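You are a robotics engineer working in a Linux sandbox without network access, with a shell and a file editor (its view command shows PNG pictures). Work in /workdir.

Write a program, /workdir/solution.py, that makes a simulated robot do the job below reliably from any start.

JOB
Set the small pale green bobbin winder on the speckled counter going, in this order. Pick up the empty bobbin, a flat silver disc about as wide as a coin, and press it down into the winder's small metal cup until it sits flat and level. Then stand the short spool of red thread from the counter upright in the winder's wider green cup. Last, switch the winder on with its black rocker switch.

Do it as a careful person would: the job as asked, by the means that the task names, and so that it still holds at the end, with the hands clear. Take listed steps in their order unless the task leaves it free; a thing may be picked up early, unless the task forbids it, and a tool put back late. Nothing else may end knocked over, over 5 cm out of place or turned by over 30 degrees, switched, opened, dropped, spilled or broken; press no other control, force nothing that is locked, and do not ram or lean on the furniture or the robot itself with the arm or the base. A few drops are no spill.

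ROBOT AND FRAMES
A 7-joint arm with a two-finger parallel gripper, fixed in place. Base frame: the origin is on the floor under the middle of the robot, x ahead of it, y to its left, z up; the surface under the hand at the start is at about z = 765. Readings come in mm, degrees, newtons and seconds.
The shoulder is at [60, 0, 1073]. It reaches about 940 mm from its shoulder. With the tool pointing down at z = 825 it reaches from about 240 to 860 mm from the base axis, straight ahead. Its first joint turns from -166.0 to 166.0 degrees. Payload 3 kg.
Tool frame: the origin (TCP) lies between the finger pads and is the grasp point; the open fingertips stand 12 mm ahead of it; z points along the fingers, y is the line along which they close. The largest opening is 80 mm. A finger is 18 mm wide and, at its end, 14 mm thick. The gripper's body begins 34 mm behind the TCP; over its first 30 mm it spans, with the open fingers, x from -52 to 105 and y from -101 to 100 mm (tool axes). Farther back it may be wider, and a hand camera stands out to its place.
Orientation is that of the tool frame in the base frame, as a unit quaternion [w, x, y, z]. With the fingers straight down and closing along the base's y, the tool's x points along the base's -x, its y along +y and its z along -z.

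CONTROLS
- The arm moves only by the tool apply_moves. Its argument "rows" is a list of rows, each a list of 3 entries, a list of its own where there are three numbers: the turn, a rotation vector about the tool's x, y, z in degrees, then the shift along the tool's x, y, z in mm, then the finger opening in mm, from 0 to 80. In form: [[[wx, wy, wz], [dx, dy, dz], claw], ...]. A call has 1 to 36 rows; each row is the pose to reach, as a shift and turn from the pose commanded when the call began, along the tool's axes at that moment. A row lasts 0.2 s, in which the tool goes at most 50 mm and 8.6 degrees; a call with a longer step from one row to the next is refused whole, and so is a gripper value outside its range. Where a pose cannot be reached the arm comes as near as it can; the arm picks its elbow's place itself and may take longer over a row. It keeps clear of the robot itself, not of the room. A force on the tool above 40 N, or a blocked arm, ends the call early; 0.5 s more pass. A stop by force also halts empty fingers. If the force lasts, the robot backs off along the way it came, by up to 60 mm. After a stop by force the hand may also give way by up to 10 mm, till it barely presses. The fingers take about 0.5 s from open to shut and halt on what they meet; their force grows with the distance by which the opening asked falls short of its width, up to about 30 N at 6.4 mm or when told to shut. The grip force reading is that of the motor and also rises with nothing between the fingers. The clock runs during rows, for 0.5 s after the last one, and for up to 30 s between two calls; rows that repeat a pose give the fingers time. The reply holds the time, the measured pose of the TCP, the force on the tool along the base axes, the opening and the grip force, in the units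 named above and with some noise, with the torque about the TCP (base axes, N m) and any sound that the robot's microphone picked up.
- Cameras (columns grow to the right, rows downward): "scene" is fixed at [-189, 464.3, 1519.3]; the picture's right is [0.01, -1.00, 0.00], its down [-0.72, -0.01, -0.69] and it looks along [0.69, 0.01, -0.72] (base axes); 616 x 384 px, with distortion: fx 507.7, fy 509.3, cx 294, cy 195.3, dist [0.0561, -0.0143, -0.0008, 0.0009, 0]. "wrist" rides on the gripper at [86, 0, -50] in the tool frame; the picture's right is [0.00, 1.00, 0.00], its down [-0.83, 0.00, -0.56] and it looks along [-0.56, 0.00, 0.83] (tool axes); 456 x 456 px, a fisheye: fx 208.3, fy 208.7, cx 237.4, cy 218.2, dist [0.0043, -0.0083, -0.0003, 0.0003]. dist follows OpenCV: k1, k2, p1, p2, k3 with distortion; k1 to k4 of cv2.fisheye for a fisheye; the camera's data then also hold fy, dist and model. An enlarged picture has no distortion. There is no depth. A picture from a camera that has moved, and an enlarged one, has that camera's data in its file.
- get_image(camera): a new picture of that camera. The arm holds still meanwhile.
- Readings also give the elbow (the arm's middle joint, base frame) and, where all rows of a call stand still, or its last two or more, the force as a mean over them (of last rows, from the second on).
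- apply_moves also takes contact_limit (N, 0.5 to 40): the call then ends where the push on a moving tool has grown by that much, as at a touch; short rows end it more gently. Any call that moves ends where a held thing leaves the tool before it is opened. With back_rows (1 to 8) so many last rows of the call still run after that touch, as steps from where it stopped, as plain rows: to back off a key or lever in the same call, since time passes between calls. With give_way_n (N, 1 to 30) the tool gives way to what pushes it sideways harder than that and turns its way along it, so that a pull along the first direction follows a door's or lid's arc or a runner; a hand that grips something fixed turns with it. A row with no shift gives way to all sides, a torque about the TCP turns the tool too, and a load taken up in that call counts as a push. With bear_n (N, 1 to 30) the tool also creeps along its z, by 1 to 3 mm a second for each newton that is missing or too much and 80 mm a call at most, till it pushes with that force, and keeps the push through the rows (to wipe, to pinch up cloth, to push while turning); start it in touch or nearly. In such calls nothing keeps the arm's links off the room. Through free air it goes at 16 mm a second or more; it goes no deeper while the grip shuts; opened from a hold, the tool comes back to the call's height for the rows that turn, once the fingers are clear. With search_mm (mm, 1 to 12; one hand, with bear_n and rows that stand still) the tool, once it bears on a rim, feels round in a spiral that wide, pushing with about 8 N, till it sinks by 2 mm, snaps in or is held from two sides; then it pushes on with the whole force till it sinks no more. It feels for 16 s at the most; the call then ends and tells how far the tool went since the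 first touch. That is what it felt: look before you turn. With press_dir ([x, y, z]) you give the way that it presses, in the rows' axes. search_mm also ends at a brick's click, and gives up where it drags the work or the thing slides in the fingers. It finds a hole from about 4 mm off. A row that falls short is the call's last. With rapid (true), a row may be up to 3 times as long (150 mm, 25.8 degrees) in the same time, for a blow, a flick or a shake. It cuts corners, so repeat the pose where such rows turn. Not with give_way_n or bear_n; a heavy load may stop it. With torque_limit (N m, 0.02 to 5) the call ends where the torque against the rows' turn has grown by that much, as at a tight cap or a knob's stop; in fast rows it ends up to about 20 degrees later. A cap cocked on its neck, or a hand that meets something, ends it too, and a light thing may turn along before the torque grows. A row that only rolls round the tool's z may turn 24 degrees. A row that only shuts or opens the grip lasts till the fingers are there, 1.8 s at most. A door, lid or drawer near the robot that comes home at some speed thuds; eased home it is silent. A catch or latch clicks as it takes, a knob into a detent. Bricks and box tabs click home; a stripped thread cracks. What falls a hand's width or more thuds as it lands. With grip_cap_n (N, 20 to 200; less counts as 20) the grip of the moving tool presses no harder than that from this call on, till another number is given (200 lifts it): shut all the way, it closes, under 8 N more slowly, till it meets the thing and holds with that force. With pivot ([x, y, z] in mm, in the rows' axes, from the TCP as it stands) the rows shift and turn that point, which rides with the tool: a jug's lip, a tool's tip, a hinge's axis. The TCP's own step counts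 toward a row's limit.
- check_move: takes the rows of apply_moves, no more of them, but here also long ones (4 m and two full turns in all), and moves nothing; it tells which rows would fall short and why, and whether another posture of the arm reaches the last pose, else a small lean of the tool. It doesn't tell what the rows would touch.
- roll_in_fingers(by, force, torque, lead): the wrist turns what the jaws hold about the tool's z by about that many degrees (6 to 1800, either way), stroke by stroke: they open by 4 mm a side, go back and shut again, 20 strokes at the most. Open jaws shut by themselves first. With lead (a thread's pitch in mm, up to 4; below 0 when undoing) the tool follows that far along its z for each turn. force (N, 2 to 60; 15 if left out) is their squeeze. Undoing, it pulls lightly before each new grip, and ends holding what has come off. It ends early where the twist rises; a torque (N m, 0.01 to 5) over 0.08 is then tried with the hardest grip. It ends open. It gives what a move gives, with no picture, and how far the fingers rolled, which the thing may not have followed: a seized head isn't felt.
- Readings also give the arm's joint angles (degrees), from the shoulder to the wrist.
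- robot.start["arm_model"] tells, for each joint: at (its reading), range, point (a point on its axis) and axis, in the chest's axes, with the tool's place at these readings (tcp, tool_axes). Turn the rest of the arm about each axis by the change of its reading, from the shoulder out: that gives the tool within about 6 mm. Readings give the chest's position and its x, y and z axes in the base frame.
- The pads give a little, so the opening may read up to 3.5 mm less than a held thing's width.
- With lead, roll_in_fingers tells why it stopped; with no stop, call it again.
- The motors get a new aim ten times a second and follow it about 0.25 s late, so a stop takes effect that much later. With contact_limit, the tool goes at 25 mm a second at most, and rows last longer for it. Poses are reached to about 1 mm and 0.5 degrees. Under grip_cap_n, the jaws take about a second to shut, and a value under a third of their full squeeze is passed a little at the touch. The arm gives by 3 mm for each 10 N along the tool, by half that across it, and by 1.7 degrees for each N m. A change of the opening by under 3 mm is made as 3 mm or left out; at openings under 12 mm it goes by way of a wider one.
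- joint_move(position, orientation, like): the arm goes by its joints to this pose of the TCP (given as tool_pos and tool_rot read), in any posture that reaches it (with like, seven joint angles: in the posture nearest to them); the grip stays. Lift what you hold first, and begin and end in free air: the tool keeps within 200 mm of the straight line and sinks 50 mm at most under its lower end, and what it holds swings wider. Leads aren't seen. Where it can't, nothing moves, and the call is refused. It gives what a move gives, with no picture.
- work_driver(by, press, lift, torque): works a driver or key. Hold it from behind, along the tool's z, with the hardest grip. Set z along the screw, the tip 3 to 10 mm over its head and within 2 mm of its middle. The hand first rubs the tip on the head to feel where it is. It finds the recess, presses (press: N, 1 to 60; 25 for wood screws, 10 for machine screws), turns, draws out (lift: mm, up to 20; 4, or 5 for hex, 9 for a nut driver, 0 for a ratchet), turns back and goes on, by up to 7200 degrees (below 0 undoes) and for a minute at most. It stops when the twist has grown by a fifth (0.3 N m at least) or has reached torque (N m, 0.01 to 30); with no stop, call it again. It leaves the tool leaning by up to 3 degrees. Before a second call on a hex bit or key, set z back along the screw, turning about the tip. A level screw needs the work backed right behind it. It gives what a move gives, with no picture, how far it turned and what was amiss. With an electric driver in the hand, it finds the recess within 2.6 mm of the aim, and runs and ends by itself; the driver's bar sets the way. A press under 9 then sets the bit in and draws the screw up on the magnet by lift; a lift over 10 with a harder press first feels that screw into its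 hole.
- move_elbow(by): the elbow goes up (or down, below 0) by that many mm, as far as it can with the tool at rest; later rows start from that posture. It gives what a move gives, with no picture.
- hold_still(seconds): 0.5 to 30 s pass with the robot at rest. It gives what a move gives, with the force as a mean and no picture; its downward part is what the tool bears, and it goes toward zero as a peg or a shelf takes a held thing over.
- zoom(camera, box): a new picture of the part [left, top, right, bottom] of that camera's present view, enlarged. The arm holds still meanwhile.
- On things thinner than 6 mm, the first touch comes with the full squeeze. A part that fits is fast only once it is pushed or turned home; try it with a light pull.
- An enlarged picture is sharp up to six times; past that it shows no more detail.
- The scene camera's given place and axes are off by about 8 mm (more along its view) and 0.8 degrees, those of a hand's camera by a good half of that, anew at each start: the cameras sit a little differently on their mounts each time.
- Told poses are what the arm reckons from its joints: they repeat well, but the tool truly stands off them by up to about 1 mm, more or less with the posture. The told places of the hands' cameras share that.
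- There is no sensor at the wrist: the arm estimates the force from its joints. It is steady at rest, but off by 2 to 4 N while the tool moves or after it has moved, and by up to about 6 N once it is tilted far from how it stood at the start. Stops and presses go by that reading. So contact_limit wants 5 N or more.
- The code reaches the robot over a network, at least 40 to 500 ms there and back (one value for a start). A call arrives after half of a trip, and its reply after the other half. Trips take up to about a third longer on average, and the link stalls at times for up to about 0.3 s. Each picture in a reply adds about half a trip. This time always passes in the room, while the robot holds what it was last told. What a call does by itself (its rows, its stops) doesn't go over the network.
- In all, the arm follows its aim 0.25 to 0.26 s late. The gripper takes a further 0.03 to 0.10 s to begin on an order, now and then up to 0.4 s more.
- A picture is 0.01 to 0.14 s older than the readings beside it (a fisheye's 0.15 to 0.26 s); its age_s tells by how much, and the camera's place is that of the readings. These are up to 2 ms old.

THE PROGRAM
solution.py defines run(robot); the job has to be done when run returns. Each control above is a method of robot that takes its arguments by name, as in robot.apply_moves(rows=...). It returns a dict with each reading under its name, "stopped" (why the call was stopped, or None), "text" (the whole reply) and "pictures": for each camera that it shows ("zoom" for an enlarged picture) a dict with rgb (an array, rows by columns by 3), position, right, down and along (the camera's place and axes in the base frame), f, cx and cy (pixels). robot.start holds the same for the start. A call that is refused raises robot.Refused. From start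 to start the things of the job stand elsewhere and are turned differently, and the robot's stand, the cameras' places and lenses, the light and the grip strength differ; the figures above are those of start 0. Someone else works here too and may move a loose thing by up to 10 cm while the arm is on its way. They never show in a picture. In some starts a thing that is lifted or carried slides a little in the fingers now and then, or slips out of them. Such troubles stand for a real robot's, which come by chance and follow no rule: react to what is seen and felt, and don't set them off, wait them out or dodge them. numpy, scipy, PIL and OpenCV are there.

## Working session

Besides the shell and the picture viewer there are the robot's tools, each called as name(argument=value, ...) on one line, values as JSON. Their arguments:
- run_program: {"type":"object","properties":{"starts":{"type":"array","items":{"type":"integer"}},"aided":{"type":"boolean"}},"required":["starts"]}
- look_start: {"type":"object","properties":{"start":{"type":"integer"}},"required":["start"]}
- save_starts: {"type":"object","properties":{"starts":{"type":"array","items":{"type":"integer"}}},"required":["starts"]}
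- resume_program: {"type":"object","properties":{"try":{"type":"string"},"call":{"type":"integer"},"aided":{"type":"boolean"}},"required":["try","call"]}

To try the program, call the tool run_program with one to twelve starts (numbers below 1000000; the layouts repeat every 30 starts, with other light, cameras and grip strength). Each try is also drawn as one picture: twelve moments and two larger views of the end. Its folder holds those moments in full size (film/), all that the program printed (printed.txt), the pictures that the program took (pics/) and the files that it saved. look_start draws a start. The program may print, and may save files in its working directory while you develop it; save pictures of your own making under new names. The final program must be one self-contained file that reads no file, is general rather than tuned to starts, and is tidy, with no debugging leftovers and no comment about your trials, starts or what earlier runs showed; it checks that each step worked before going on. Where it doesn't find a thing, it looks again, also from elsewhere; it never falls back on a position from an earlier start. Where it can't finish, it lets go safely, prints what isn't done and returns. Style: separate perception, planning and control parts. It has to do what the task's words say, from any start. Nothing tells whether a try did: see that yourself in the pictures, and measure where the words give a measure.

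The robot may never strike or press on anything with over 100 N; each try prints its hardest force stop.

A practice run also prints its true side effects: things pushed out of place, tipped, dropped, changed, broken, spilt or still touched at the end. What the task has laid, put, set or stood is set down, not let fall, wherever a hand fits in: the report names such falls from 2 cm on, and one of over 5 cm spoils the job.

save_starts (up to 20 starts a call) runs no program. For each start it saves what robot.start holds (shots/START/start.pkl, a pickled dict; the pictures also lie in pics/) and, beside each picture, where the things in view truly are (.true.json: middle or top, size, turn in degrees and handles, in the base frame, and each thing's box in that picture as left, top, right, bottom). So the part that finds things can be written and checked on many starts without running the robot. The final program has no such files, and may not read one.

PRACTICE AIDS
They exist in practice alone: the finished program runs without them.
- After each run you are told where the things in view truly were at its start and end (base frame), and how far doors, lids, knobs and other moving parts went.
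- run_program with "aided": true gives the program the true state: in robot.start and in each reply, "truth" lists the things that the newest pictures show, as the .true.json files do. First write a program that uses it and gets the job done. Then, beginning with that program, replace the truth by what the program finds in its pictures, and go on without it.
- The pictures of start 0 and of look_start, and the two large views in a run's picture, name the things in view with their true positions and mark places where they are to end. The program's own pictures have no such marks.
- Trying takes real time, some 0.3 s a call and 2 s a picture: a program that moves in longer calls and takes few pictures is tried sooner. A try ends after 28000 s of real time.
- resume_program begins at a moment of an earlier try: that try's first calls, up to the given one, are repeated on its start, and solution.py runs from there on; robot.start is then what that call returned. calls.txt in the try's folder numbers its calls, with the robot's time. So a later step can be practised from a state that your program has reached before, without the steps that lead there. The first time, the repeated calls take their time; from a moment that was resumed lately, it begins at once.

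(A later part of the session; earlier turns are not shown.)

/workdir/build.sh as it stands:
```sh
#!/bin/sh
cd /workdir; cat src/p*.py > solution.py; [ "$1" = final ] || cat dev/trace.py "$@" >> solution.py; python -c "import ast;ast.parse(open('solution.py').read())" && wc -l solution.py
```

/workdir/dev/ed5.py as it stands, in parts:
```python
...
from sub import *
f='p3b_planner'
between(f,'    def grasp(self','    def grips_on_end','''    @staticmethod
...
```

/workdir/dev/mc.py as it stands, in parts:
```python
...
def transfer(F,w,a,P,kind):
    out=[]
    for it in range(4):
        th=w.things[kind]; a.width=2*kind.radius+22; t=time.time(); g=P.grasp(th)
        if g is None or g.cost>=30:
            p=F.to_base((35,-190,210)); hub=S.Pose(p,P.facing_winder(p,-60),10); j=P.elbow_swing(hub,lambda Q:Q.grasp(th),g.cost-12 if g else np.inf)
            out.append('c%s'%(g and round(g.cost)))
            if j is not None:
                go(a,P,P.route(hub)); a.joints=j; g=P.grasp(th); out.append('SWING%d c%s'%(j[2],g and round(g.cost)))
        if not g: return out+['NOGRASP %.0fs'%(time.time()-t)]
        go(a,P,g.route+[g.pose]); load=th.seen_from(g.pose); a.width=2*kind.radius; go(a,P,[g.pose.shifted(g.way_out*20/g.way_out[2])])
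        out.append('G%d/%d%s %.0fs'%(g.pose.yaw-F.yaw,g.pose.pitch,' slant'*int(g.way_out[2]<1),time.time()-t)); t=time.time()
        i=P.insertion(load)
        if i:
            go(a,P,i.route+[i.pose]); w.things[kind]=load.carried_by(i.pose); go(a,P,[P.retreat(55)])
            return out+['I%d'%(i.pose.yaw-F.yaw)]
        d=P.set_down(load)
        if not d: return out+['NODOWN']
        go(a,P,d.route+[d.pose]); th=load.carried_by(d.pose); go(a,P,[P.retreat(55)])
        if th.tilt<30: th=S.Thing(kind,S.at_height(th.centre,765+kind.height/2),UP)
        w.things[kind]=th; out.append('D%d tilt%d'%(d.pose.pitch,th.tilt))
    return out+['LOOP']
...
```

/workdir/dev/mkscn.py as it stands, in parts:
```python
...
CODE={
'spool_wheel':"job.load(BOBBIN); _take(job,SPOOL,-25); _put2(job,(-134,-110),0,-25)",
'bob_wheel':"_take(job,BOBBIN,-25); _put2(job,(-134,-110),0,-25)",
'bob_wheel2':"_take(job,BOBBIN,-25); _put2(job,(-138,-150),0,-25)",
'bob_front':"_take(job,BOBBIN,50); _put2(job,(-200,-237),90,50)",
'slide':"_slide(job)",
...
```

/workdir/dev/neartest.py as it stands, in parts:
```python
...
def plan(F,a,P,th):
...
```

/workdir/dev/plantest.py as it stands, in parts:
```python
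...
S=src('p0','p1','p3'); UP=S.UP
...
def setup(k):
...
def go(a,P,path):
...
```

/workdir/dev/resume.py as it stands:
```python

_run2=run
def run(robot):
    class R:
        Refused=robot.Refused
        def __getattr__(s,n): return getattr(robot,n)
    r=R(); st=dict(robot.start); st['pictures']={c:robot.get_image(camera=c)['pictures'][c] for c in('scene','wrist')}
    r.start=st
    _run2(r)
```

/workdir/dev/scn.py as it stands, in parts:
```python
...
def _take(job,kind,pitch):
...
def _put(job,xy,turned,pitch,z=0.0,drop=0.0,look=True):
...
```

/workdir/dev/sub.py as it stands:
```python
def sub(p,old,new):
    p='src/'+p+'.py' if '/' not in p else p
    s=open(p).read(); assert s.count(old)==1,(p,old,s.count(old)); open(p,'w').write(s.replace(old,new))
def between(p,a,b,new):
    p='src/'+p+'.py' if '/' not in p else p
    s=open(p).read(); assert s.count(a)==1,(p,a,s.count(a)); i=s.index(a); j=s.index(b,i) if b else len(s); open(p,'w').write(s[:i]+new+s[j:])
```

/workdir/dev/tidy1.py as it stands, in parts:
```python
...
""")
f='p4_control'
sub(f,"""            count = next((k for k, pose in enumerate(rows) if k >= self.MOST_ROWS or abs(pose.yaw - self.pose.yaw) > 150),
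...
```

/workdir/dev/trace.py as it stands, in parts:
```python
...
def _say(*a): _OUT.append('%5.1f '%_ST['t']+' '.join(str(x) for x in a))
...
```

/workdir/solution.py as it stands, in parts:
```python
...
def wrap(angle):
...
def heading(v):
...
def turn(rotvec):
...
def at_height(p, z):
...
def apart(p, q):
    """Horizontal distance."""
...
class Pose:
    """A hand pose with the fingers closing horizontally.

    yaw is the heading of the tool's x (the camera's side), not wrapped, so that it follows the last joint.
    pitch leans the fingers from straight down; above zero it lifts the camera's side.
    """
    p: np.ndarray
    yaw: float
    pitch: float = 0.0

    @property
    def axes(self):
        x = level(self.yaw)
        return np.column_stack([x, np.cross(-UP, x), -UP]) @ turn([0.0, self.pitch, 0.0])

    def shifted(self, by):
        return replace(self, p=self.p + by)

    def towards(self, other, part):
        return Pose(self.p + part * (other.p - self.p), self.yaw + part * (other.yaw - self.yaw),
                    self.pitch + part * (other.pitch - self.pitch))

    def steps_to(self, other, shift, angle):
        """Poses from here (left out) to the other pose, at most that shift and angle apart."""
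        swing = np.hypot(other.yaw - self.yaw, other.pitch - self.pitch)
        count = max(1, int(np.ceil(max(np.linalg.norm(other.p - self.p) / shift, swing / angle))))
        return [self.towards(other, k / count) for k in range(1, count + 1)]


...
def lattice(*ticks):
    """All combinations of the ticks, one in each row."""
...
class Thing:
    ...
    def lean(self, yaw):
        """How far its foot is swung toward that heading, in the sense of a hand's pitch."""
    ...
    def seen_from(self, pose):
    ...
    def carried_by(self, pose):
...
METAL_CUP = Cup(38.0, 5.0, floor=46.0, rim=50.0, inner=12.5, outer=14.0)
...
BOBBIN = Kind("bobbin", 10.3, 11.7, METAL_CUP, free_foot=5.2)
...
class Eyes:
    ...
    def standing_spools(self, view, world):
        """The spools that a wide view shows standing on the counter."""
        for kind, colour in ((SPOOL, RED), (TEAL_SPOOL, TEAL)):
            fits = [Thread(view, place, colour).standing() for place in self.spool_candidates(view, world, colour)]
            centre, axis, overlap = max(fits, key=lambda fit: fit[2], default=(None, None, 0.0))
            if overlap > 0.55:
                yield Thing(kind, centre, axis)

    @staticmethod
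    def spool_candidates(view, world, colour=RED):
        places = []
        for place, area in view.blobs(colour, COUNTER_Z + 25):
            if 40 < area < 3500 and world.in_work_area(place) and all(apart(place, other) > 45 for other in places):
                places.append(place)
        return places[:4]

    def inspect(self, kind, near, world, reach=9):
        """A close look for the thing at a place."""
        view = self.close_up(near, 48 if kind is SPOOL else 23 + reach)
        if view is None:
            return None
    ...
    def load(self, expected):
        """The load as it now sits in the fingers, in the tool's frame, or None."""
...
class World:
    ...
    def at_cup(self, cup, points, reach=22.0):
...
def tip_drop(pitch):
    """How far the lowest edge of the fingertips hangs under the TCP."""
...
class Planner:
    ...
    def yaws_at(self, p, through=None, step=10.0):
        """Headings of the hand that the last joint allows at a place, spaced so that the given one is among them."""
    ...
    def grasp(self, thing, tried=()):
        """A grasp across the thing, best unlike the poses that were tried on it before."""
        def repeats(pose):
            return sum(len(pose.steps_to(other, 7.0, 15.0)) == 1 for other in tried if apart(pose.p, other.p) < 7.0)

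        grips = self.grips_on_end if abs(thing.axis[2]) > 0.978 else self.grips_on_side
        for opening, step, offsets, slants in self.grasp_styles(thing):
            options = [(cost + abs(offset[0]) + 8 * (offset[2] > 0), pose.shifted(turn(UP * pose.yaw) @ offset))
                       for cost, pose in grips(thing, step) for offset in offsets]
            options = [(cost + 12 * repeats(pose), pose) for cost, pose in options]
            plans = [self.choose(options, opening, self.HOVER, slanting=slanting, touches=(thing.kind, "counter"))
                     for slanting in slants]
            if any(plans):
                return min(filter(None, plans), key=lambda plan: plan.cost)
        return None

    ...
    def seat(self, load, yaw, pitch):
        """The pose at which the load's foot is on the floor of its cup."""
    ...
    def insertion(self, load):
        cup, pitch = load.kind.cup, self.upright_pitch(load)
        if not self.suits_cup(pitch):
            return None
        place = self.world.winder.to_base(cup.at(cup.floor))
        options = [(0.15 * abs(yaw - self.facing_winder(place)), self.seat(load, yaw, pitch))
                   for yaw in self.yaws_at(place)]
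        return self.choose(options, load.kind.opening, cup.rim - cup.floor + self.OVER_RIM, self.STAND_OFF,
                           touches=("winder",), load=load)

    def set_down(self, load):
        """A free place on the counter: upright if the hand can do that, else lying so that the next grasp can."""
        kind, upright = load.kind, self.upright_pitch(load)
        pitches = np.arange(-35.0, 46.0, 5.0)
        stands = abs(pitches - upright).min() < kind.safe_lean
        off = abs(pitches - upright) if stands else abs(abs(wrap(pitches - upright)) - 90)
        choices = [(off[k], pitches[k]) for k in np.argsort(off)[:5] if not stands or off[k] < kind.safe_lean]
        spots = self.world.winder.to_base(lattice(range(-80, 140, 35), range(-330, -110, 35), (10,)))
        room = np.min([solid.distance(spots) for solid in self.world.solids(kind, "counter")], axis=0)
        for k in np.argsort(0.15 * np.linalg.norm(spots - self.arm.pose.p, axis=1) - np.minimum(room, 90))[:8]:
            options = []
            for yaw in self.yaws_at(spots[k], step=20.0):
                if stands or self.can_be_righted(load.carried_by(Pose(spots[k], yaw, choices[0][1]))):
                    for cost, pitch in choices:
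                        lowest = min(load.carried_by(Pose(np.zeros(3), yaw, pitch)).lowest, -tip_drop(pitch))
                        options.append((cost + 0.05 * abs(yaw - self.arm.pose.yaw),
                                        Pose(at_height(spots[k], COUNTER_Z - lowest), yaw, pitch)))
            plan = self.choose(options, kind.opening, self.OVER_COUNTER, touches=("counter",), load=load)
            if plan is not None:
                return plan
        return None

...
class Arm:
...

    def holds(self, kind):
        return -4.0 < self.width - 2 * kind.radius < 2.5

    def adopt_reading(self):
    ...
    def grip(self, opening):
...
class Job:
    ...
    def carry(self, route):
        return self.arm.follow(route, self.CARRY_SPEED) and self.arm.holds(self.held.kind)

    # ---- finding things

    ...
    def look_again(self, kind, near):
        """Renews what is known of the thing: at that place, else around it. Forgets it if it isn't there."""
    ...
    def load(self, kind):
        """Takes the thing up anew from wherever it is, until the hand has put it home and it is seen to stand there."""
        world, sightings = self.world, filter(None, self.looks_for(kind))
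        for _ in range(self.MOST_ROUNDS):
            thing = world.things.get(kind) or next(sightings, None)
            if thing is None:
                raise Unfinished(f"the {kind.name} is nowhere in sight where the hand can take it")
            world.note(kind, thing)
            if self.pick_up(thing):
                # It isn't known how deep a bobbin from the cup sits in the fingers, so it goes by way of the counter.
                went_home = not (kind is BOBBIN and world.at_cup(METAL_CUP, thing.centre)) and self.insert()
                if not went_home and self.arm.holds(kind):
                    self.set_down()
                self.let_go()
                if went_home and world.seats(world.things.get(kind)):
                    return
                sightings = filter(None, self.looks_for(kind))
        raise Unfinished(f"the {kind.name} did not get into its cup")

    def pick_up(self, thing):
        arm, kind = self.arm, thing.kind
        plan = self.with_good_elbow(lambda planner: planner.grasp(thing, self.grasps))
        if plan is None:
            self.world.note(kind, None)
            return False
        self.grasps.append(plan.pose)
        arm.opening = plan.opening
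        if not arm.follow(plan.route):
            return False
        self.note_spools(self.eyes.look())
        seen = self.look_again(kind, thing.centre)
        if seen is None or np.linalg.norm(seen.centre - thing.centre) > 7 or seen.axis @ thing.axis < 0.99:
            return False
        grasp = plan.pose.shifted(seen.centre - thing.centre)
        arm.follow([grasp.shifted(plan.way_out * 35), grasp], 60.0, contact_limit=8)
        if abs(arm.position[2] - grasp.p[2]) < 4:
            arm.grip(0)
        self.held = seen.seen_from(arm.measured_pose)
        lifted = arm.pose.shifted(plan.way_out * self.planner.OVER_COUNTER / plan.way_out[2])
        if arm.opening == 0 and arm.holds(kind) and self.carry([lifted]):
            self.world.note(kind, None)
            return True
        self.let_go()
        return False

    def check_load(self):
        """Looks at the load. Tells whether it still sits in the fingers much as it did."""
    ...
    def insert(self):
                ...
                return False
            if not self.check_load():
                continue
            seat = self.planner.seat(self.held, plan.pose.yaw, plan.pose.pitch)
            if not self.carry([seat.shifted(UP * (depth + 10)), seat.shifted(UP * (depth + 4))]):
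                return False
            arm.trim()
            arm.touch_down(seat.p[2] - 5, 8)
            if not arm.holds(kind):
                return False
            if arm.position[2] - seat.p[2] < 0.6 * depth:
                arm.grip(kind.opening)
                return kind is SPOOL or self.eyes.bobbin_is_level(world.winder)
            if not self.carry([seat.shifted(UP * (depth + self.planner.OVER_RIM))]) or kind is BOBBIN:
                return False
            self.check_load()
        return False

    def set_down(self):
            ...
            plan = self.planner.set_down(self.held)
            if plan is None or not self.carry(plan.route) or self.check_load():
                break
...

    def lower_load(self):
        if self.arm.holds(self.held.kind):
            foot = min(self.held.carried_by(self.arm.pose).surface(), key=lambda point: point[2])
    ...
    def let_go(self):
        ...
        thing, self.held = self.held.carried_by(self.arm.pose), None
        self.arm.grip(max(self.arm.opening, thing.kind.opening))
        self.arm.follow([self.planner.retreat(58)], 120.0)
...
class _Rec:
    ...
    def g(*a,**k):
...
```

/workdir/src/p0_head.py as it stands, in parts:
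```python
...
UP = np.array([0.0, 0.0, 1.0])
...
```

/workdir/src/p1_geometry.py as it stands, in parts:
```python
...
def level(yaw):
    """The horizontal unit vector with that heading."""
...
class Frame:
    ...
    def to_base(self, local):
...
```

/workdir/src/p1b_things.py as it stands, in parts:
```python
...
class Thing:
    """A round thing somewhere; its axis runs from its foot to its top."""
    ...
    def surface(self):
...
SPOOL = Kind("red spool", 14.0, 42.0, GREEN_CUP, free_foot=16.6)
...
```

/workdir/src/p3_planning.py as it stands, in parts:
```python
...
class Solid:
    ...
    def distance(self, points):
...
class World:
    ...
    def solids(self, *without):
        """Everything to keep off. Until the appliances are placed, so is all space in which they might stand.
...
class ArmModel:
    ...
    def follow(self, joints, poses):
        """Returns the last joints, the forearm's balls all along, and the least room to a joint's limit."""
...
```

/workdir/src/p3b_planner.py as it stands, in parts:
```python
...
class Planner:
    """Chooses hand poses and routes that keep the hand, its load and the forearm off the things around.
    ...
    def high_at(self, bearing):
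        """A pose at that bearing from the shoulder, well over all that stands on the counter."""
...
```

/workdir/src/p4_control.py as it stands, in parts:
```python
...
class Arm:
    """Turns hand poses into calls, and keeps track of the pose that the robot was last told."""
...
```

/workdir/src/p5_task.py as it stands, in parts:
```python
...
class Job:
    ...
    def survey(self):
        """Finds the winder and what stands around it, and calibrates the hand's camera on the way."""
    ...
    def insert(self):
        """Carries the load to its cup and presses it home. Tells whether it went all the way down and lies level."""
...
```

```bash
cd /workdir && cat dev/mkscn.py; cat dev/scn.py | head -70; awk '{print $1,$2,$4}' runs/041_start169/calls.txt | grep -v zoom | tr '\n' ';' | cut -c1-2500
```

```text
"""usage: mkscn.py start:name ...   builds solution.py with a scenario for each start"""
import sys,os; sys.path.insert(0,'dev')
from data import *
CODE={
'spool_wheel':"job.load(BOBBIN); _take(job,SPOOL,-25); _put2(job,(-134,-110),0,-25)",
'bob_wheel':"_take(job,BOBBIN,-25); _put2(job,(-134,-110),0,-25)",
'bob_wheel2':"_take(job,BOBBIN,-25); _put2(job,(-138,-150),0,-25)",
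'bob_front':"_take(job,BOBBIN,50); _put2(job,(-200,-237),90,50)",
'slide':"_slide(job)",
'edge_search':"_take(job,BOBBIN,45); _put(job,(-40,-150),-70,-30,look=False)",
'edge_far':"_take(job,BOBBIN,45); _put(job,(100,-330),-100,-30,look=False)",
'behind':"_take(job,BOBBIN,10); _put(job,(36,64),0,10,look=False)",
'ontop':"_take(job,BOBBIN,20); _put(job,(40,-28),0,20,z=43,look=False)",
'fallcup':"_take(job,BOBBIN,20); _put(job,(38,5),0,20,z=46,drop=22)",
'rimcup':"_take(job,BOBBIN,20); _put(job,(38,-2),0,20,z=50)",
'ingreen':"_take(job,BOBBIN,20); _put(job,(-35,10),0,20,z=43,drop=14)",
'spool_fall':"job.load(BOBBIN); _take(job,SPOOL,20); _put(job,(-35,10),0,20,z=43,drop=26)",
'spool_rim':"job.load(BOBBIN); _take(job,SPOOL,20); _put(job,(-35,2),0,20,z=58,drop=8)",
'spool_rim2':"job.load(BOBBIN); _take(job,SPOOL,20); _put(job,(-28,14),0,20,z=58,drop=14)",
'spool_top':"job.load(BOBBIN); _take(job,SPOOL,20); _put(job,(-35,-27),0,20,z=43,drop=20)",
'spool_lie':"job.load(BOBBIN); _take(job,SPOOL,40); _put(job,(-20,-130),-60,-10,drop=15)",
'spool_head':"job.load(BOBBIN); _take(job,SPOOL,40); _put(job,(0,-160),0,-20); job.planner.grips_on_side=lambda t,s,only_righting=False:[(0,Pose(at_height(t.centre,COUNTER_Z+19),y,40)) for y in job.planner.yaws_at(t.centre,heading(t.axis),180.) if t.lean(y)>0]; _take(job,SPOOL,40); del job.planner.grips_on_side; _put(job,(0,-160),-60,-30)",
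}
t=''
for a in sys.argv[1:]:
    k,n=a.split(':'); s=shot(int(k)); t+="    if np.allclose(_LOG[0][2]['tool_pos'],%s,atol=0.6) and np.allclose(_LOG[0][2]['pictures']['scene']['position'],%s,atol=0.6): _say('SCENARIO %s'); %s\n"%(list(s['tool_pos']),np.array(s['pictures']['scene']['position']).tolist(),n,CODE[n])
open('dev/exp_x.py','w').write('def _prep(job):\n'+t+'_scenario(_prep)\n'); os.system('./build.sh dev/scn.py dev/exp_x.py')

# ---- dev scenarios: put things into awkward places
def _take(job,kind,pitch):
    old=Planner.grips_on_end
    Planner.grips_on_end=lambda s,t,step:[(c-1.1*abs(p.pitch-20),p) for c,p in old(s,t,5) if p.pitch==pitch] or old(s,t,step)
    try:
        for _ in range(5):
            if kind not in job.world.things: job.world.things[kind]=next(filter(None,job.looks_for(kind)))
            if job.pick_up(job.world.things[kind]): break
    finally: Planner.grips_on_end=old
    job.check_load()
def _put(job,xy,turned,pitch,z=0.0,drop=0.0,look=True):
    arm=job.arm; F=job.world.winder; p=F.to_base((*xy,0)); pose=Pose(np.zeros(3),job.planner.facing_winder(p,turned),pitch); th=job.held.carried_by(pose)
    low=min(th.lowest,-tip_drop(pitch)); goal=pose.shifted(at_height(p-th.centre,COUNTER_Z+z-low))
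    r=job.planner.route(goal.shifted(UP*max(20,drop)),job.held)
    if r is None:
        r=job.planner.route(goal.shifted(UP*(max(20,drop)+40)),job.held)
        if r is None: raise Unfinished('scenario: no route')
        r=r+[goal.shifted(UP*max(20,drop))]
    job.carry(r)
    if drop: arm.follow([goal.shifted(UP*drop)],40.)
    else: job.carry([goal.shifted(UP*4)]); arm.touch_down(goal.p[2]-4,6)
    _say('PUT')
    if look: job.let_go()
    else: arm.grip(2*job.held.kind.radius+14); arm.rise(58); job.held=None
def _truth(job,k):
    job.eyes.picture(); return _ST['truth'][k]
def _scenario(prepare):
    survey=Job.survey
    def both(job): survey(job); prepare(job)
    Job.survey=both
def _put2(job,xy,yaw,pitch):
    arm=job.arm; F=job.world.winder; p=F.to_base((*xy,0)); pose=Pose(np.zeros(3),job.planner.facing_winder(p,yaw-90),pitch); th=job.held.carried_by(pose)
    goal=pose.shifted(at_height(p-th.centre,COUNTER_Z-th.lowest)); way=-goal.axes[:,2]
    r=job.planner.route(goal.shifted(way*30+UP*3),job.held)
    if r is None: raise Unfinished('scenario: no route')
    job.carry(r); job.carry([goal.shifted(UP*4)]); arm.touch_down(goal.p[2]-4,6); _say('PUT')
    kind=job.held.kind; job.let_go(); job.world.note(kind,job.world.things.get(kind)); job.go_look(*job.SEARCH_VIEWS[0])
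def _slide(job):
    old=Planner.grasp_styles; n=[0]
    def st(thing):
        if thing.kind is BOBBIN and len(job.grasps)<2: return [list(old(thing))[-1]]
        return old(thing)
    Planner.grasp_styles=staticmethod(st)
1 1.2 apply_moves;2 1.6 get_image;4 5.2 apply_moves;5 5.7 get_image;6 9.6 apply_moves;7 10.0 get_image;8 13.9 apply_moves;9 14.3 get_image;10 18.5 apply_moves;11 19.0 get_image;12 22.4 apply_moves;13 22.9 get_image;14 24.7 get_image;16 28.0 apply_moves;18 32.0 apply_moves;29 46.7 apply_moves;30 51.0 apply_moves;31 51.4 get_image;33 55.8 apply_moves;34 57.5 apply_moves;35 58.9 apply_moves;37 64.0 apply_moves;38 65.5 apply_moves;39 67.2 apply_moves;49 79.2 apply_moves;51 83.1 apply_moves;65 99.2 apply_moves;66 101.1 apply_moves;80 116.1 apply_moves;99 134.4 apply_moves;120 155.2 apply_moves;141 175.8 apply_moves;143 179.4 apply_moves;144 179.8 get_image;146 184.8 apply_moves;147 186.6 apply_moves;148 187.9 apply_moves;150 191.6 apply_moves;152 194.0 apply_moves;153 197.3 apply_moves;154 199.1 apply_moves;155 200.8 apply_moves;157 203.6 apply_moves;158 204.1 get_image;160 208.6 apply_moves;161 210.4 apply_moves;162 211.8 apply_moves;164 215.5 apply_moves;167 219.2 apply_moves;169 221.6 apply_moves;170 224.2 apply_moves;171 225.9 apply_moves;173 228.3 apply_moves;174 230.0 apply_moves;176 235.7 apply_moves;177 238.1 apply_moves;178 238.5 get_image;180 243.2 apply_moves;181 244.9 apply_moves;182 246.2 apply_moves;184 253.6 apply_moves;185 257.9 apply_moves;188 261.3 apply_moves;190 263.4 apply_moves;191 266.9 apply_moves;192 268.7 apply_moves;193 270.3 apply_moves;194 272.0 apply_moves;196 274.6 apply_moves;199 278.3 apply_moves;200 280.2 apply_moves;201 282.4 apply_moves;202 283.9 apply_moves;203 286.1 apply_moves;
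```

View /workdir/runs/041_start169/film.png

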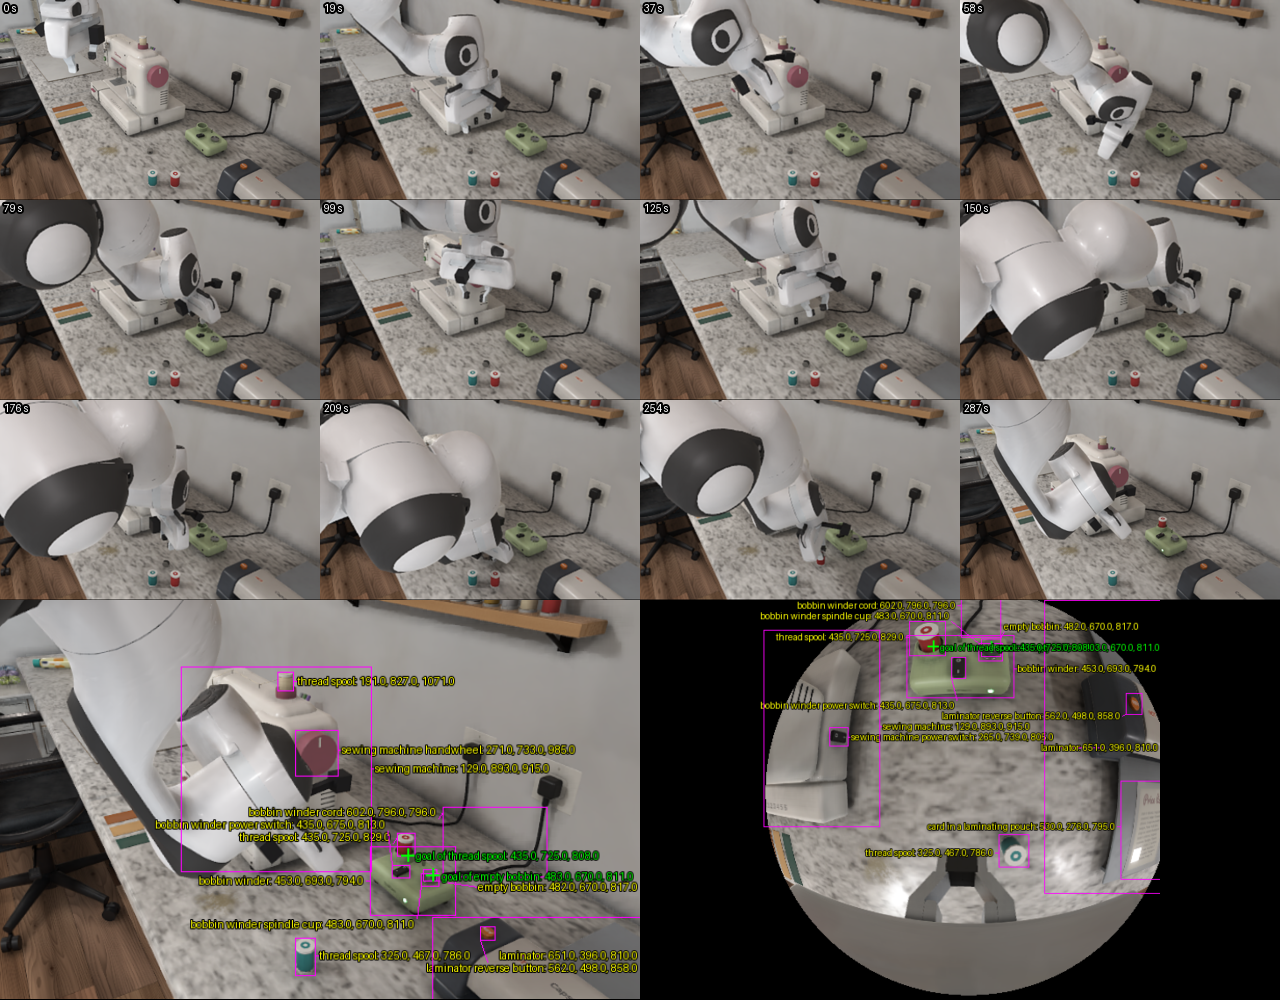

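```bash
cd /workdir && cat > dev/mc2.py <<'E'
import sys; sys.path.insert(0,'dev')
from mc import *
def lying(k,kind,xy,hd):
    F,w,a,P=setup(k); a.pose=P.high_at(0); a.joints=P.model.follow(np.array([0,-20,0,125,0,75,60.]),[a.pose]*30)[0]
    survey(F,a,P); a.mingap=a.minfore=99
    if kind is S.SPOOL: w.things[S.BOBBIN]=S.Thing(S.BOBBIN,F.to_base((38,5,52)),UP)
    th=w.things[kind]=S.Thing(kind,F.to_base((*xy,kind.radius)),S.level(F.yaw+hd))
    if min(s.distance(th.surface()).min() for s in w.solids('counter',kind))<0: return False
    o=transfer(F,w,a,P,kind)
    print(k,kind.name,np.round(xy),'hd %d'%hd,*o,'GAP %.0f %.0f'%(a.mingap,a.minfore),flush=True); return True
if __name__=='__main__':
    rng=np.random.default_rng(int(sys.argv[1])); kind=(S.BOBBIN,S.SPOOL)[int(sys.argv[2])]; n=0
    while n<int(sys.argv[3]):
        n+=lying(int(rng.integers(30)),kind,(rng.uniform(-80,100),rng.uniform(-110,-45)),rng.uniform(0,360))
E
(OMP_NUM_THREADS=1 timeout 500 python dev/mc2.py 1 0 40 > /tmp/b0.txt &  OMP_NUM_THREADS=1 timeout 500 python dev/mc2.py 1 1 40 > /tmp/s0.txt; wait); wc -l /tmp/b0.txt /tmp/s0.txt; grep -h 'NO\|LOOP' /tmp/b0.txt /tmp/s0.txt
```

```text
  40 /tmp/b0.txt
  40 /tmp/s0.txt
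  80 total
14 bobbin [  91. -101.] hd 341 c102 G341/20 0s D20 tilt90 G240/-10 0s D-10 tilt90 G240/-10 0s D-10 tilt90 G240/-10 0s D-10 tilt90 LOOP GAP 13 99
3 bobbin [   2. -101.] hd 145 c61 G325/-10 1s D-10 tilt90 G260/-10 0s D-10 tilt90 G260/-10 0s D-10 tilt90 G260/-10 0s D-10 tilt90 LOOP GAP 5 88
8 bobbin [ 50. -75.] hd 99 c53 G279/-10 1s D-10 tilt90 c33 G240/-10 1s D-10 tilt90 c33 G240/-10 1s D-10 tilt90 c33 G240/-10 1s D-10 tilt90 LOOP GAP 15 99
21 bobbin [ 95. -76.] hd 41 cNone NOGRASP 1s GAP 99 99
4 bobbin [ 32. -60.] hd 220 cNone NOGRASP 1s GAP 99 99
23 bobbin [-73. -76.] hd 165 cNone NOGRASP 0s GAP 99 99
27 bobbin [-69. -68.] hd 306 cNone NOGRASP 1s GAP 99 99
6 bobbin [-33. -55.] hd 183 cNone NOGRASP 1s GAP 99 99
17 bobbin [ 12. -61.] hd 53 cNone NOGRASP 1s GAP 99 99
16 bobbin [ 43. -59.] hd 68 cNone NOGRASP 1s GAP 99 99
24 bobbin [ 64. -98.] hd 29 cNone NOGRASP 1s GAP 99 99
6 bobbin [ 75. -53.] hd 169 c58 G349/0 0s D0 tilt90 G260/-10 0s D-10 tilt90 G260/-10 0s D-10 tilt90 G260/-10 0s D-10 tilt90 LOOP GAP 6 97
25 bobbin [ -31. -110.] hd 232 c34 G232/0 5s D40 tilt50 G240/30 0s D35 tilt45 G240/30 0s D35 tilt39 G240/30 0s D35 tilt34 LOOP GAP 14 54
7 bobbin [ 70. -92.] hd 77 G257/-10 0s D-10 tilt90 G260/-10 0s D-10 tilt90 G260/-10 0s D-10 tilt90 G260/-10 0s D-10 tilt90 LOOP GAP 14 99
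21 bobbin [ 35. -58.] hd 346 cNone NOGRASP 0s GAP 99 99
13 bobbin [ 69. -52.] hd 237 cNone NOGRASP 1s GAP 99 99
26 bobbin [-69. -56.] hd 59 cNone NOGRASP 1s GAP 99 99
22 bobbin [  -9. -110.] hd 94 G274/0 0s D0 tilt90 G260/0 0s D0 tilt90 G260/0 0s D0 tilt90 G260/0 0s D0 tilt90 LOOP GAP 20 93
23 bobbin [ 51. -67.] hd 155 cNone NOGRASP 0s GAP 99 99
11 bobbin [ 76. -69.] hd 291 c44 G291/0 1s D40 tilt50 G419/30 0s D35 tilt45 G420/20 0s D35 tilt30 G420/30 0s D35 tilt0 LOOP GAP 10 95
8 bobbin [ 18. -97.] hd 358 cNone NOGRASP 1s GAP 99 99
26 bobbin [ 57. -65.] hd 46 cNone NOGRASP 1s GAP 99 99
17 bobbin [ 26. -55.] hd 261 cNone NOGRASP 1s GAP 99 99
13 bobbin [-14. -81.] hd 132 c126 SWING-30 c61 G312/-10 1s D-10 tilt90 G280/-10 0s D-10 tilt90 G280/-10 0s D-10 tilt90 G280/-10 0s D-10 tilt90 LOOP GAP 6 31
4 bobbin [-43. -92.] hd 113 c55 G293/-10 1s D-10 tilt90 G400/-10 0s D-10 tilt90 G400/-10 0s D-10 tilt90 G400/-10 0s D-10 tilt90 LOOP GAP 5 53
3 bobbin [-24. -73.] hd 349 cNone NOGRASP 0s GAP 99 99
26 bobbin [ 62. -61.] hd 214 cNone NOGRASP 1s GAP 99 99
23 bobbin [ 85. -65.] hd 180 c58 G180/0 1s D40 tilt50 G419/30 0s D35 tilt45 G420/20 0s D35 tilt30 G420/20 0s D35 tilt0 LOOP GAP 6 69
16 bobbin [  8. -96.] hd 47 c47 G227/-10 1s D-10 tilt90 G260/-10 0s D-10 tilt90 G260/-10 0s D-10 tilt90 G260/-10 0s D-10 tilt90 LOOP GAP 8 99
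2 bobbin [ 11. -59.] hd 106 cNone NOGRASP 1s GAP 99 99
21 red spool [ 95. -76.] hd 41 cNone NOGRASP 1s GAP 99 99
23 red spool [-73. -76.] hd 165 cNone NOGRASP 1s GAP 99 99
27 red spool [-69. -68.] hd 306 cNone NOGRASP 1s GAP 99 99
24 red spool [ 64. -98.] hd 29 cNone NOGRASP 1s GAP 99 99
13 red spool [ 69. -52.] hd 237 cNone NOGRASP 1s GAP 99 99
23 red spool [ 51. -67.] hd 155 cNone NOGRASP 1s GAP 99 99
8 red spool [ 18. -97.] hd 358 cNone NOGRASP 1s GAP 99 99
3 red spool [-24. -73.] hd 349 cNone NOGRASP 1s GAP 99 99
26 red spool [ 62. -61.] hd 214 cNone NOGRASP 1s GAP 99 99
26 red spool [  15. -100.] hd 347 cNone NOGRASP 1s GAP 99 99
29 red spool [ 33. -65.] hd 187 cNone NOGRASP 1s GAP 99 99
29 red spool [-24. -84.] hd 338 cNone NOGRASP 1s GAP 99 99
21 red spool [-77. -78.] hd 349 cNone NOGRASP 1s GAP 99 99
```

```bash
cd /workdir && python - <<'E'
import sys
sys.path.insert(0,'dev')
from sub import sub, between
sub('p1b_things','''    @property
    def safe_lean(self):''','''    @property
    def diagonal(self):
        return float(np.hypot(2 * self.radius, self.height))

    @property
    def safe_lean(self):''')
sub('p1b_things','''    @property
    def lowest(self):''','''    @property
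    def askew(self):
        """For a thing in the tool's frame: whether the fingers close on it otherwise than straight across."""
        return abs(self.axis[1]) > 0.26

    @property
    def lowest(self):''')
sub('p4_control','''    def holds(self, kind):
        return -4.0 < self.width - 2 * kind.radius < 2.5
''','''    def holds(self, load):
        kind = load.kind
        sizes = (2 * kind.radius, kind.height, kind.diagonal) if load.askew else (2 * kind.radius,)
        return min(sizes) - 4.0 < self.width < max(sizes) + 2.5
''')
between('p3b_planner','''    @staticmethod
    def grasp_styles(thing):''','''            options = [(cost + 12 * repeats''','''    def grasp_styles(self, thing):
        """Yields (grips, opening, offsets ahead and up, slants), for ever less room round the thing."""
        kind, on_end = thing.kind, abs(thing.axis[2]) > 0.978
        grips, centred = self.grips_on_end if on_end else self.grips_on_side, np.zeros((1, 3))
        yield grips(thing, 10), 2 * kind.radius + 22, centred, (False,)
        for offsets in (centred, lattice((-5, 0, 5), (0,), (0, 0.15 * kind.height * abs(thing.axis[2])))):
            yield grips(thing, 5), 2 * kind.radius + 12, offsets, (False, True)
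        if not on_end:
            yield self.grips_askew(thing), kind.diagonal + 10, centred, (False, True)

    def grasp(self, thing, tried=()):
        """A grasp on the thing, best unlike the poses that were tried on it before."""
        def repeats(pose):
            return sum(len(pose.steps_to(other, 7.0, 15.0)) == 1 for other in tried if apart(pose.p, other.p) < 7.0)

        for grips, opening, offsets, slants in self.grasp_styles(thing):
            options = [(cost + abs(offset[0]) + 8 * (offset[2] > 0), pose.shifted(turn(UP * pose.yaw) @ offset))
                       for cost, pose in grips for offset in offsets]
''')
sub('p3b_planner','''    @staticmethod
    def upright_pitch(load):
        return -load.carried_by(Pose(np.zeros(3), 0.0)).lean(0.0)

''','''    def grips_askew(self, thing):
        """Grips from the other headings on a thing that lies or leans. They serve to bring it out into the open."""
        options, along = [], heading(thing.axis)
        for yaw, pitch in itertools.product(self.yaws_at(thing.centre, along, 5.0), range(-30, 51, 10)):
            skew, z = 90 - abs(90 - abs(wrap(yaw - along))), max(thing.centre[2], thing.lowest + 3.0 + tip_drop(pitch))
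            if skew > 22:
                cost = 0.2 * min(skew, 90 - skew) + 0.3 * abs(pitch - 10)
                options.append((cost, Pose(at_height(thing.centre, z), yaw, pitch)))
        return options

''')
sub('p3b_planner','''        cup, pitch = load.kind.cup, self.upright_pitch(load)
''','''        cup, pitch = load.kind.cup, -load.carried_by(Pose(np.zeros(3), 0.0)).lean(0.0)
''')
sub('p3b_planner','''        kind, upright = load.kind, self.upright_pitch(load)
        pitches = np.arange(-35.0, 46.0, 5.0)
        stands = abs(pitches - upright).min() < kind.safe_lean
        off = abs(pitches - upright) if stands else abs(abs(wrap(pitches - upright)) - 90)
''','''        kind, pitches = load.kind, np.arange(-35.0, 46.0, 5.0)
        tilts = np.array([load.carried_by(Pose(np.zeros(3), 0.0, pitch)).tilt for pitch in pitches])
        stands = tilts.min() < kind.safe_lean
        off = tilts if stands else abs(tilts - 90) + 0.01 * abs(pitches - self.arm.pose.pitch)
''')
sub('p5_task','self.arm.holds(self.held.kind)\n\n    # ---- finding','self.arm.holds(self.held)\n\n    # ---- finding')
sub('p5_task','''                # It isn't known how deep a bobbin from the cup sits in the fingers, so it goes by way of the counter.
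                went_home = not (kind is BOBBIN and world.at_cup(METAL_CUP, thing.centre)) and self.insert()
                if not went_home and self.arm.holds(kind):
''','''                # How a thing taken askew, or a bobbin from the cup, sits in the fingers isn't known well enough.
                unsure = self.held.askew or (kind is BOBBIN and world.at_cup(METAL_CUP, thing.centre))
                went_home = not unsure and self.insert()
                if not went_home and self.arm.holds(self.held):
''')
sub('p5_task','''        seen = self.look_again(kind, thing.centre)
        if seen is None or''','''        seen = self.look_again(kind, thing.centre)
        if seen is None and thing.seen_from(plan.pose).askew:  # Seen edge on, the bobbin can't be told.
            seen = thing
        if seen is None or''')
sub('p5_task','if arm.opening == 0 and arm.holds(kind) and','if arm.opening == 0 and arm.holds(self.held) and')
sub('p5_task','''            if not arm.holds(kind):
                return False''','''            if not arm.holds(self.held):
                return False''')
sub('p5_task','or not self.carry(plan.route) or self.check_load():','or not self.carry(plan.route) or self.held.askew or self.check_load():')
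sub('p5_task','if self.arm.holds(self.held.kind):','if self.arm.holds(self.held):')
sub('p5_task','self.arm.grip(max(self.arm.opening, thing.kind.opening))','self.arm.grip(self.arm.opening or max(thing.kind.opening, self.arm.width + 12))')
s=open('dev/mc.py').read()
s=s.replace("if th.tilt<30:","if th.tilt<kind.safe_lean+5:").replace("        go(a,P,g.route+[g.pose]); load=th.seen_from(g.pose);","        go(a,P,g.route+[g.pose]); load=th.seen_from(g.pose)\n        if kind is S.BOBBIN and th.tilt>60 and th.axis@S.level(g.pose.yaw)<0: load=S.replace(load,axis=-load.axis)\n        if load.askew: out.append('SKEW%d'%np.degrees(np.arcsin(min(1,abs(load.axis[1])))))\n       ").replace("i=P.insertion(load)","i=None if load.askew else P.insertion(load)")
open('dev/mc.py','w').write(s)
E
grep -n "holds(" src/*.py; ./build.sh final; awk 'length>120' solution.py
(OMP_NUM_THREADS=1 timeout 550 python dev/mc2.py 1 0 40 > /tmp/b0.txt &  OMP_NUM_THREADS=1 timeout 550 python dev/mc2.py 1 1 40 > /tmp/s0.txt; wait); wc -l /tmp/b0.txt /tmp/s0.txt; grep -h 'NO\|LOOP\|SKEW' /tmp/b0.txt /tmp/s0.txt
```

```text
src/p4_control.py:39:    def holds(self, load):
src/p5_task.py:74:        return self.arm.follow(route, self.CARRY_SPEED) and self.arm.holds(self.held)
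src/p5_task.py:181:                if not went_home and self.arm.holds(self.held):
src/p5_task.py:211:        if arm.opening == 0 and arm.holds(self.held) and self.carry([lifted]):
src/p5_task.py:249:            if not arm.holds(self.held):
src/p5_task.py:268:        if self.arm.holds(self.held):
1780 solution.py
  40 /tmp/b0.txt
  40 /tmp/s0.txt
  80 total
21 bobbin [ 95. -76.] hd 41 SKEW45 G176/10 slant 1s D10 tilt90 c44 G225/-10 1s D35 tilt0 G420/20 0s I450 GAP 9 78
4 bobbin [ 32. -60.] hd 220 c41 SKEW50 G450/10 5s D5 tilt93 c44 G389/-10 0s D40 tilt0 G260/20 1s I450 GAP 7 22
23 bobbin [-73. -76.] hd 165 c44 SKEW24 G370/0 6s D45 tilt0 G220/20 1s I450 GAP 6 25
27 bobbin [-69. -68.] hd 306 cNone NOGRASP 6s GAP 99 99
6 bobbin [-33. -55.] hd 183 cNone NOGRASP 4s GAP 99 99
17 bobbin [ 12. -61.] hd 53 c37 SKEW34 G448/10 5s D10 tilt90 G405/-10 0s D40 tilt0 G430/20 0s I450 GAP 8 95
16 bobbin [ 43. -59.] hd 68 c44 SKEW25 G453/10 5s D10 tilt90 G254/-10 0s D30 tilt0 G430/20 0s I450 GAP 9 35
24 bobbin [ 64. -98.] hd 29 SKEW59 G449/10 slant 1s D5 tilt92 c41 G199/-10 1s D30 tilt0 G310/20 0s I450 GAP 9 27
21 bobbin [ 35. -58.] hd 346 c44 SKEW75 G451/10 4s D10 tilt90 c31 G355/-10 0s D40 tilt0 G430/20 0s I450 GAP 6 96
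13 bobbin [ 69. -52.] hd 237 c38 SKEW74 G492/10 5s D10 tilt90 G245/-10 0s D30 tilt0 G430/20 0s I450 GAP 11 28
26 bobbin [-69. -56.] hd 59 cNone NOGRASP 4s GAP 99 99
23 bobbin [ 51. -67.] hd 155 SKEW65 G450/10 1s D10 tilt90 G345/-10 0s D30 tilt0 G430/20 0s I450 GAP 13 30
8 bobbin [ 18. -97.] hd 358 SKEW50 G488/10 slant 1s D10 tilt90 c60 G190/0 1s D45 tilt0 G330/20 0s I450 GAP 6 22
26 bobbin [ 57. -65.] hd 46 SKEW60 G466/10 1s D10 tilt90 G239/0 0s D40 tilt0 G310/20 0s I450 GAP 12 28
17 bobbin [ 26. -55.] hd 261 cNone NOGRASP 4s GAP 99 99
3 bobbin [-24. -73.] hd 349 SKEW89 G439/10 1s D5 tilt90 G210/-10 0s D30 tilt0 G380/20 0s I450 GAP 12 25
26 bobbin [ 62. -61.] hd 214 SKEW79 G474/10 1s D5 tilt90 c32 G399/-10 0s D40 tilt0 G310/20 0s I450 GAP 11 30
2 bobbin [ 11. -59.] hd 106 cNone NOGRASP 4s GAP 99 99
21 red spool [ 95. -76.] hd 41 SKEW45 G176/10 slant 1s D15 tilt93 G445/40 0s D-30 tilt0 G420/20 0s I470 GAP 9 72
23 red spool [-73. -76.] hd 165 c43 SKEW24 G370/0 6s D0 tilt90 c85 SWING25 c23 G475/40 2s D-30 tilt0 G500/20 1s I470 GAP 6 25
27 red spool [-69. -68.] hd 306 cNone NOGRASP 7s GAP 99 99
24 red spool [ 64. -98.] hd 29 SKEW90 G299/0 1s D5 tilt90 c35 G390/50 1s D-30 tilt0 G430/20 0s I470 GAP 8 84
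13 red spool [ 69. -52.] hd 237 c35 SKEW69 G487/10 5s D10 tilt90 c35 G390/50 1s D-25 tilt0 G430/20 0s I470 GAP 8 59
23 red spool [ 51. -67.] hd 155 SKEW65 G450/10 1s D10 tilt90 G385/40 0s D-30 tilt0 G430/20 0s I470 GAP 13 68
8 red spool [ 18. -97.] hd 358 SKEW90 G448/20 1s D20 tilt90 c36 G390/50 1s D-25 tilt0 G430/20 0s I470 GAP 8 48
3 red spool [-24. -73.] hd 349 SKEW89 G439/10 1s D5 tilt90 c30 G410/40 1s D-30 tilt0 G390/20 0s I470 GAP 11 66
26 red spool [ 62. -61.] hd 214 SKEW79 G474/10 1s D10 tilt90 G380/40 0s D-30 tilt0 G380/20 0s I470 GAP 11 48
26 red spool [  15. -100.] hd 347 SKEW90 G437/20 1s D20 tilt90 c36 G390/50 1s D-25 tilt0 G430/20 0s I470 GAP 8 56
29 red spool [ 33. -65.] hd 187 SKEW85 G452/10 1s D10 tilt90 c47 G395/40 0s D-30 tilt0 G430/20 0s I470 GAP 6 87
29 red spool [-24. -84.] hd 338 SKEW85 G433/10 slant 1s D20 tilt90 G465/40 1s D-30 tilt0 G440/20 0s I470 GAP 14 84
21 red spool [-77. -78.] hd 349 c46 SKEW24 G374/0 6s D0 tilt90 G475/40 1s D-30 tilt0 G480/20 1s I470 GAP 6 28
```

```bash
cd /workdir && python - <<'E'
import sys
sys.path.insert(0,'dev')
from sub import sub, between
between('p3b_planner','''    def grips_askew(self, thing):''','''    def seat(self''','''    def grips_askew(self, thing):
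        """Grips from any heading on a thing that lies or leans. They serve to bring it out into the open."""
        options, along = [], heading(thing.axis)
        for yaw, pitch in itertools.product(self.yaws_at(thing.centre, step=5.0), range(-30, 51, 10)):
            z = max(thing.centre[2], thing.lowest + 3.0 + tip_drop(pitch))
            cost = 0.2 * abs((yaw - along + 45) % 90 - 45) + 0.3 * abs(pitch - 10)
            options.append((cost, Pose(at_height(thing.centre, z), yaw, pitch)))
        return options

''')
between('p3b_planner','''        grips, centred = ''','''    def grasp(self''','''        grips, centred = self.grips_on_end if on_end else self.grips_on_side, np.zeros((1, 3))
        shifted = lattice((-5, 0, 5), (0,), (0, 0.15 * kind.height) if on_end else (0,))
        yield grips(thing, 10), 2 * kind.radius + 22, centred, (False,)
        for offsets in (centred, shifted):
            yield grips(thing, 5), 2 * kind.radius + 12, offsets, (False, True)
        for offsets in () if on_end else (centred, shifted):
            yield self.grips_askew(thing), kind.diagonal + 10, offsets, (False, True)

''')
E
./build.sh final; awk 'length>120' solution.py
(OMP_NUM_THREADS=1 timeout 550 python dev/mc2.py 1 0 60 > /tmp/b0.txt &  OMP_NUM_THREADS=1 timeout 550 python dev/mc2.py 2 0 60 > /tmp/s0.txt; wait); wc -l /tmp/b0.txt /tmp/s0.txt; grep -h 'NO\|LOOP' /tmp/b0.txt /tmp/s0.txt;  grep -c SKEW /tmp/b0.txt /tmp/s0.txt; grep -h '26. -55\|11. -59\|-33. -55' /tmp/b0.txt
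```

```text
1780 solution.py
   60 /tmp/b0.txt
   60 /tmp/s0.txt
  120 total
26 bobbin [-69. -56.] hd 59 cNone NOGRASP 20s GAP 99 99
/tmp/b0.txt:25
/tmp/s0.txt:25
6 bobbin [-33. -55.] hd 183 c36 SKEW86 G450/10 slant 15s D15 tilt89 G393/-10 0s D35 tilt0 G500/20 1s I450 GAP 8 38
17 bobbin [ 26. -55.] hd 261 c37 G450/10 15s D10 tilt90 G251/-10 0s D30 tilt0 G430/20 0s I450 GAP 8 37
2 bobbin [ 11. -59.] hd 106 c39 SKEW16 G450/10 4s D10 tilt90 G276/-10 0s D40 tilt0 G440/20 0s I450 GAP 5 98
```

```bash
cd /workdir && python - <<'E'
import sys
sys.path.insert(0,'dev')
from sub import sub, between
sub('p3b_planner','''        shifted = lattice((-5, 0, 5), (0,), (0, 0.15 * kind.height) if on_end else (0,))
''','''        shifted = lattice((-5, 0, 5), (0,), np.unique((0, round(0.15 * kind.height * abs(thing.axis[2])))))
''')
s=open('dev/scn.py').read()
s=s[:s.index('def _slide')]+'''def _skew(job,deg):
    old=Planner.grasp_styles; n=len(job.grasps)
    def st(self,thing):
        if abs(thing.axis[2])<0.3 and not _ST.get('skewed'):
            a=heading(thing.axis)
            return [([(c,p) for c,p in self.grips_askew(thing) if abs(90-abs(90-abs(wrap(p.yaw-a)))-deg)<3],thing.kind.diagonal+10,np.zeros((1,3)),(False,))]
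        return old(self,thing)
    Planner.grasp_styles=st
    g=Arm.grip
    def grip(self,o):
        g(self,o)
        if o==0: _ST['skewed']=True; _say('GRIP w',self.width)
    Arm.grip=grip
'''
open('dev/scn.py','w').write(s)
s=open('dev/mkscn.py').read()
s=s.replace("t=''\n","""for d in (10,25,45,65,90):
    CODE['b%d'%d]="_take(job,BOBBIN,45); _put(job,(-10,-150),-70,-30); _skew(job,%d)"%d
    CODE['s%d'%d]="job.load(BOBBIN); _take(job,SPOOL,40); _put(job,(-20,-150),-60,-10,drop=15); _skew(job,%d)"%d
t=''
""")
open('dev/mkscn.py','w').write(s)
E
./build.sh dev/resume.py; ls shots | sort -n | tr '\n' ' '
```

```text
1878 solution.py
0 1 2 3 4 5 6 7 8 9 10 11 12 13 14 15 16 17 18 19 20 21 22 23 24 25 26 27 28 29 30 31 32 33 34 35 36 37 38 39 40 41 42 43 44 45 46 47 48 49 50 51 52 53 54 55 56 57 58 59 60 61 62 63 64 65 66 67 68 69 70 71 72 73 74 75 76 77 78 79 80 81 82 83 84 85 86 87 88 89 
```

resume_program(try="runs/041_start161", call=49, aided=true)

```text
start 161: the program ran to its end; ended at 344 s after 302 calls; force stops 0; side effects: bobbin was not pressed home; picture: runs/045_start161/film.png
truly, at the start (base frame, mm): empty bobbin middle [211.0, 501.0, 771.0], turned -13.0 degrees; bobbin winder bobbin seat top [448.0, 563.0, 811.0], turned -45.0 degrees; thread spool middle [279.0, 472.0, 786.0], turned 11.0 degrees; bobbin winder spool holder top [400.0, 619.0, 808.0], turned -45.0 degrees; bobbin winder power switch middle [400.0, 569.0, 813.0], turned to -7.0 degrees (shut -7.0, open 7.0); card in a laminating pouch middle [495.0, 170.0, 795.0], turned -45.0 degrees; laminator reverse button middle [527.0, 392.0, 858.0], slid to -0.0 (shut 0.0, open 3.0); thread spool middle [290.0, 361.0, 786.0], turned 45.0 degrees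; laminator middle [615.0, 290.0, 810.0], turned -45.0 degrees
truly, at the end (base frame, mm): empty bobbin middle [386.0, 531.0, 775.0], turned -76.0 degrees; bobbin winder bobbin seat top [448.0, 563.0, 811.0], turned -46.0 degrees; thread spool middle [279.0, 472.0, 786.0], turned 11.0 degrees; bobbin winder spool holder top [400.0, 619.0, 808.0], turned -45.0 degrees; bobbin winder power switch middle [400.0, 569.0, 813.0], turned to -7.0 degrees (shut -7.0, open 7.0); thread spool middle [290.0, 361.0, 786.0], turned 45.0 degrees; sewing machine handwheel middle [236.0, 627.0, 985.0], turned to 0.0 degrees (shut 0.0, open 360.0); sewing machine stitch dial middle [131.0, 633.0, 915.0], turned to 0.0 degrees (shut 0.0, open 70.0); laminator reverse button middle [527.0, 392.0, 858.0], slid to -0.0 (shut 0.0, open 3.0); sewing machine power switch middle [230.0, 633.0, 805.0], turned to -7.0 degrees (shut -7.0, open 7.0); thread spool middle [156.0, 721.0, 1071.0], turned 45.0 degrees; bobbin winder spindle cup middle [448.0, 563.0, 811.0], turned to -1.2 degrees (shut 0.0, open 360.0); bobbin winder middle [417.0, 587.0, 794.0], turned -45.0 degrees; card in a laminating pouch middle [495.0, 170.0, 795.0], turned -45.0 degrees; sewing machine middle [94.0, 787.0, 915.0], turned -45.0 degrees
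truly, parts that move: bobbin winder power switch turns from -7 (shut) to 7 (open) degrees: -7 at the start, -7 to -7 on the way, -7 at the end; laminator reverse button slides from 0 (shut) to 3 (open) mm: -0 at the start, -0 to -0 on the way, -0 at the end; bobbin winder spindle cup turns from 0 (shut) to 360 (open) degrees: 0 at the start, -1.2 to 0 on the way, -1.2 at the end; sewing machine handwheel turns from 0 (shut) to 360 (open) degrees: 0 at the start, 0 to 0 on the way, 0 at the end; sewing machine power switch turns from -7 (shut) to 7 (open) degrees: -7 at the start, -7 to -7 on the way, -7 at the end; sewing machine stitch dial turns from 0 (shut) to 70 (open) degrees: 0 at the start, 0 to 0 on the way, 0 at the end; sewing machine bobbin door turns from 0 (shut) to 92 (open) degrees: 0 at the start, 0 to 0 on the way, 0 at the end; thread drawer slides from 0 (shut) to 379 (open) mm: 0 at the start, 0 to 0 on the way, 0 at the end
Stopped because the bobbin is nowhere in sight where the hand can take it. Not done: seat the bobbin in the metal cup; stand the red spool in the green cup; switch the winder on.
```

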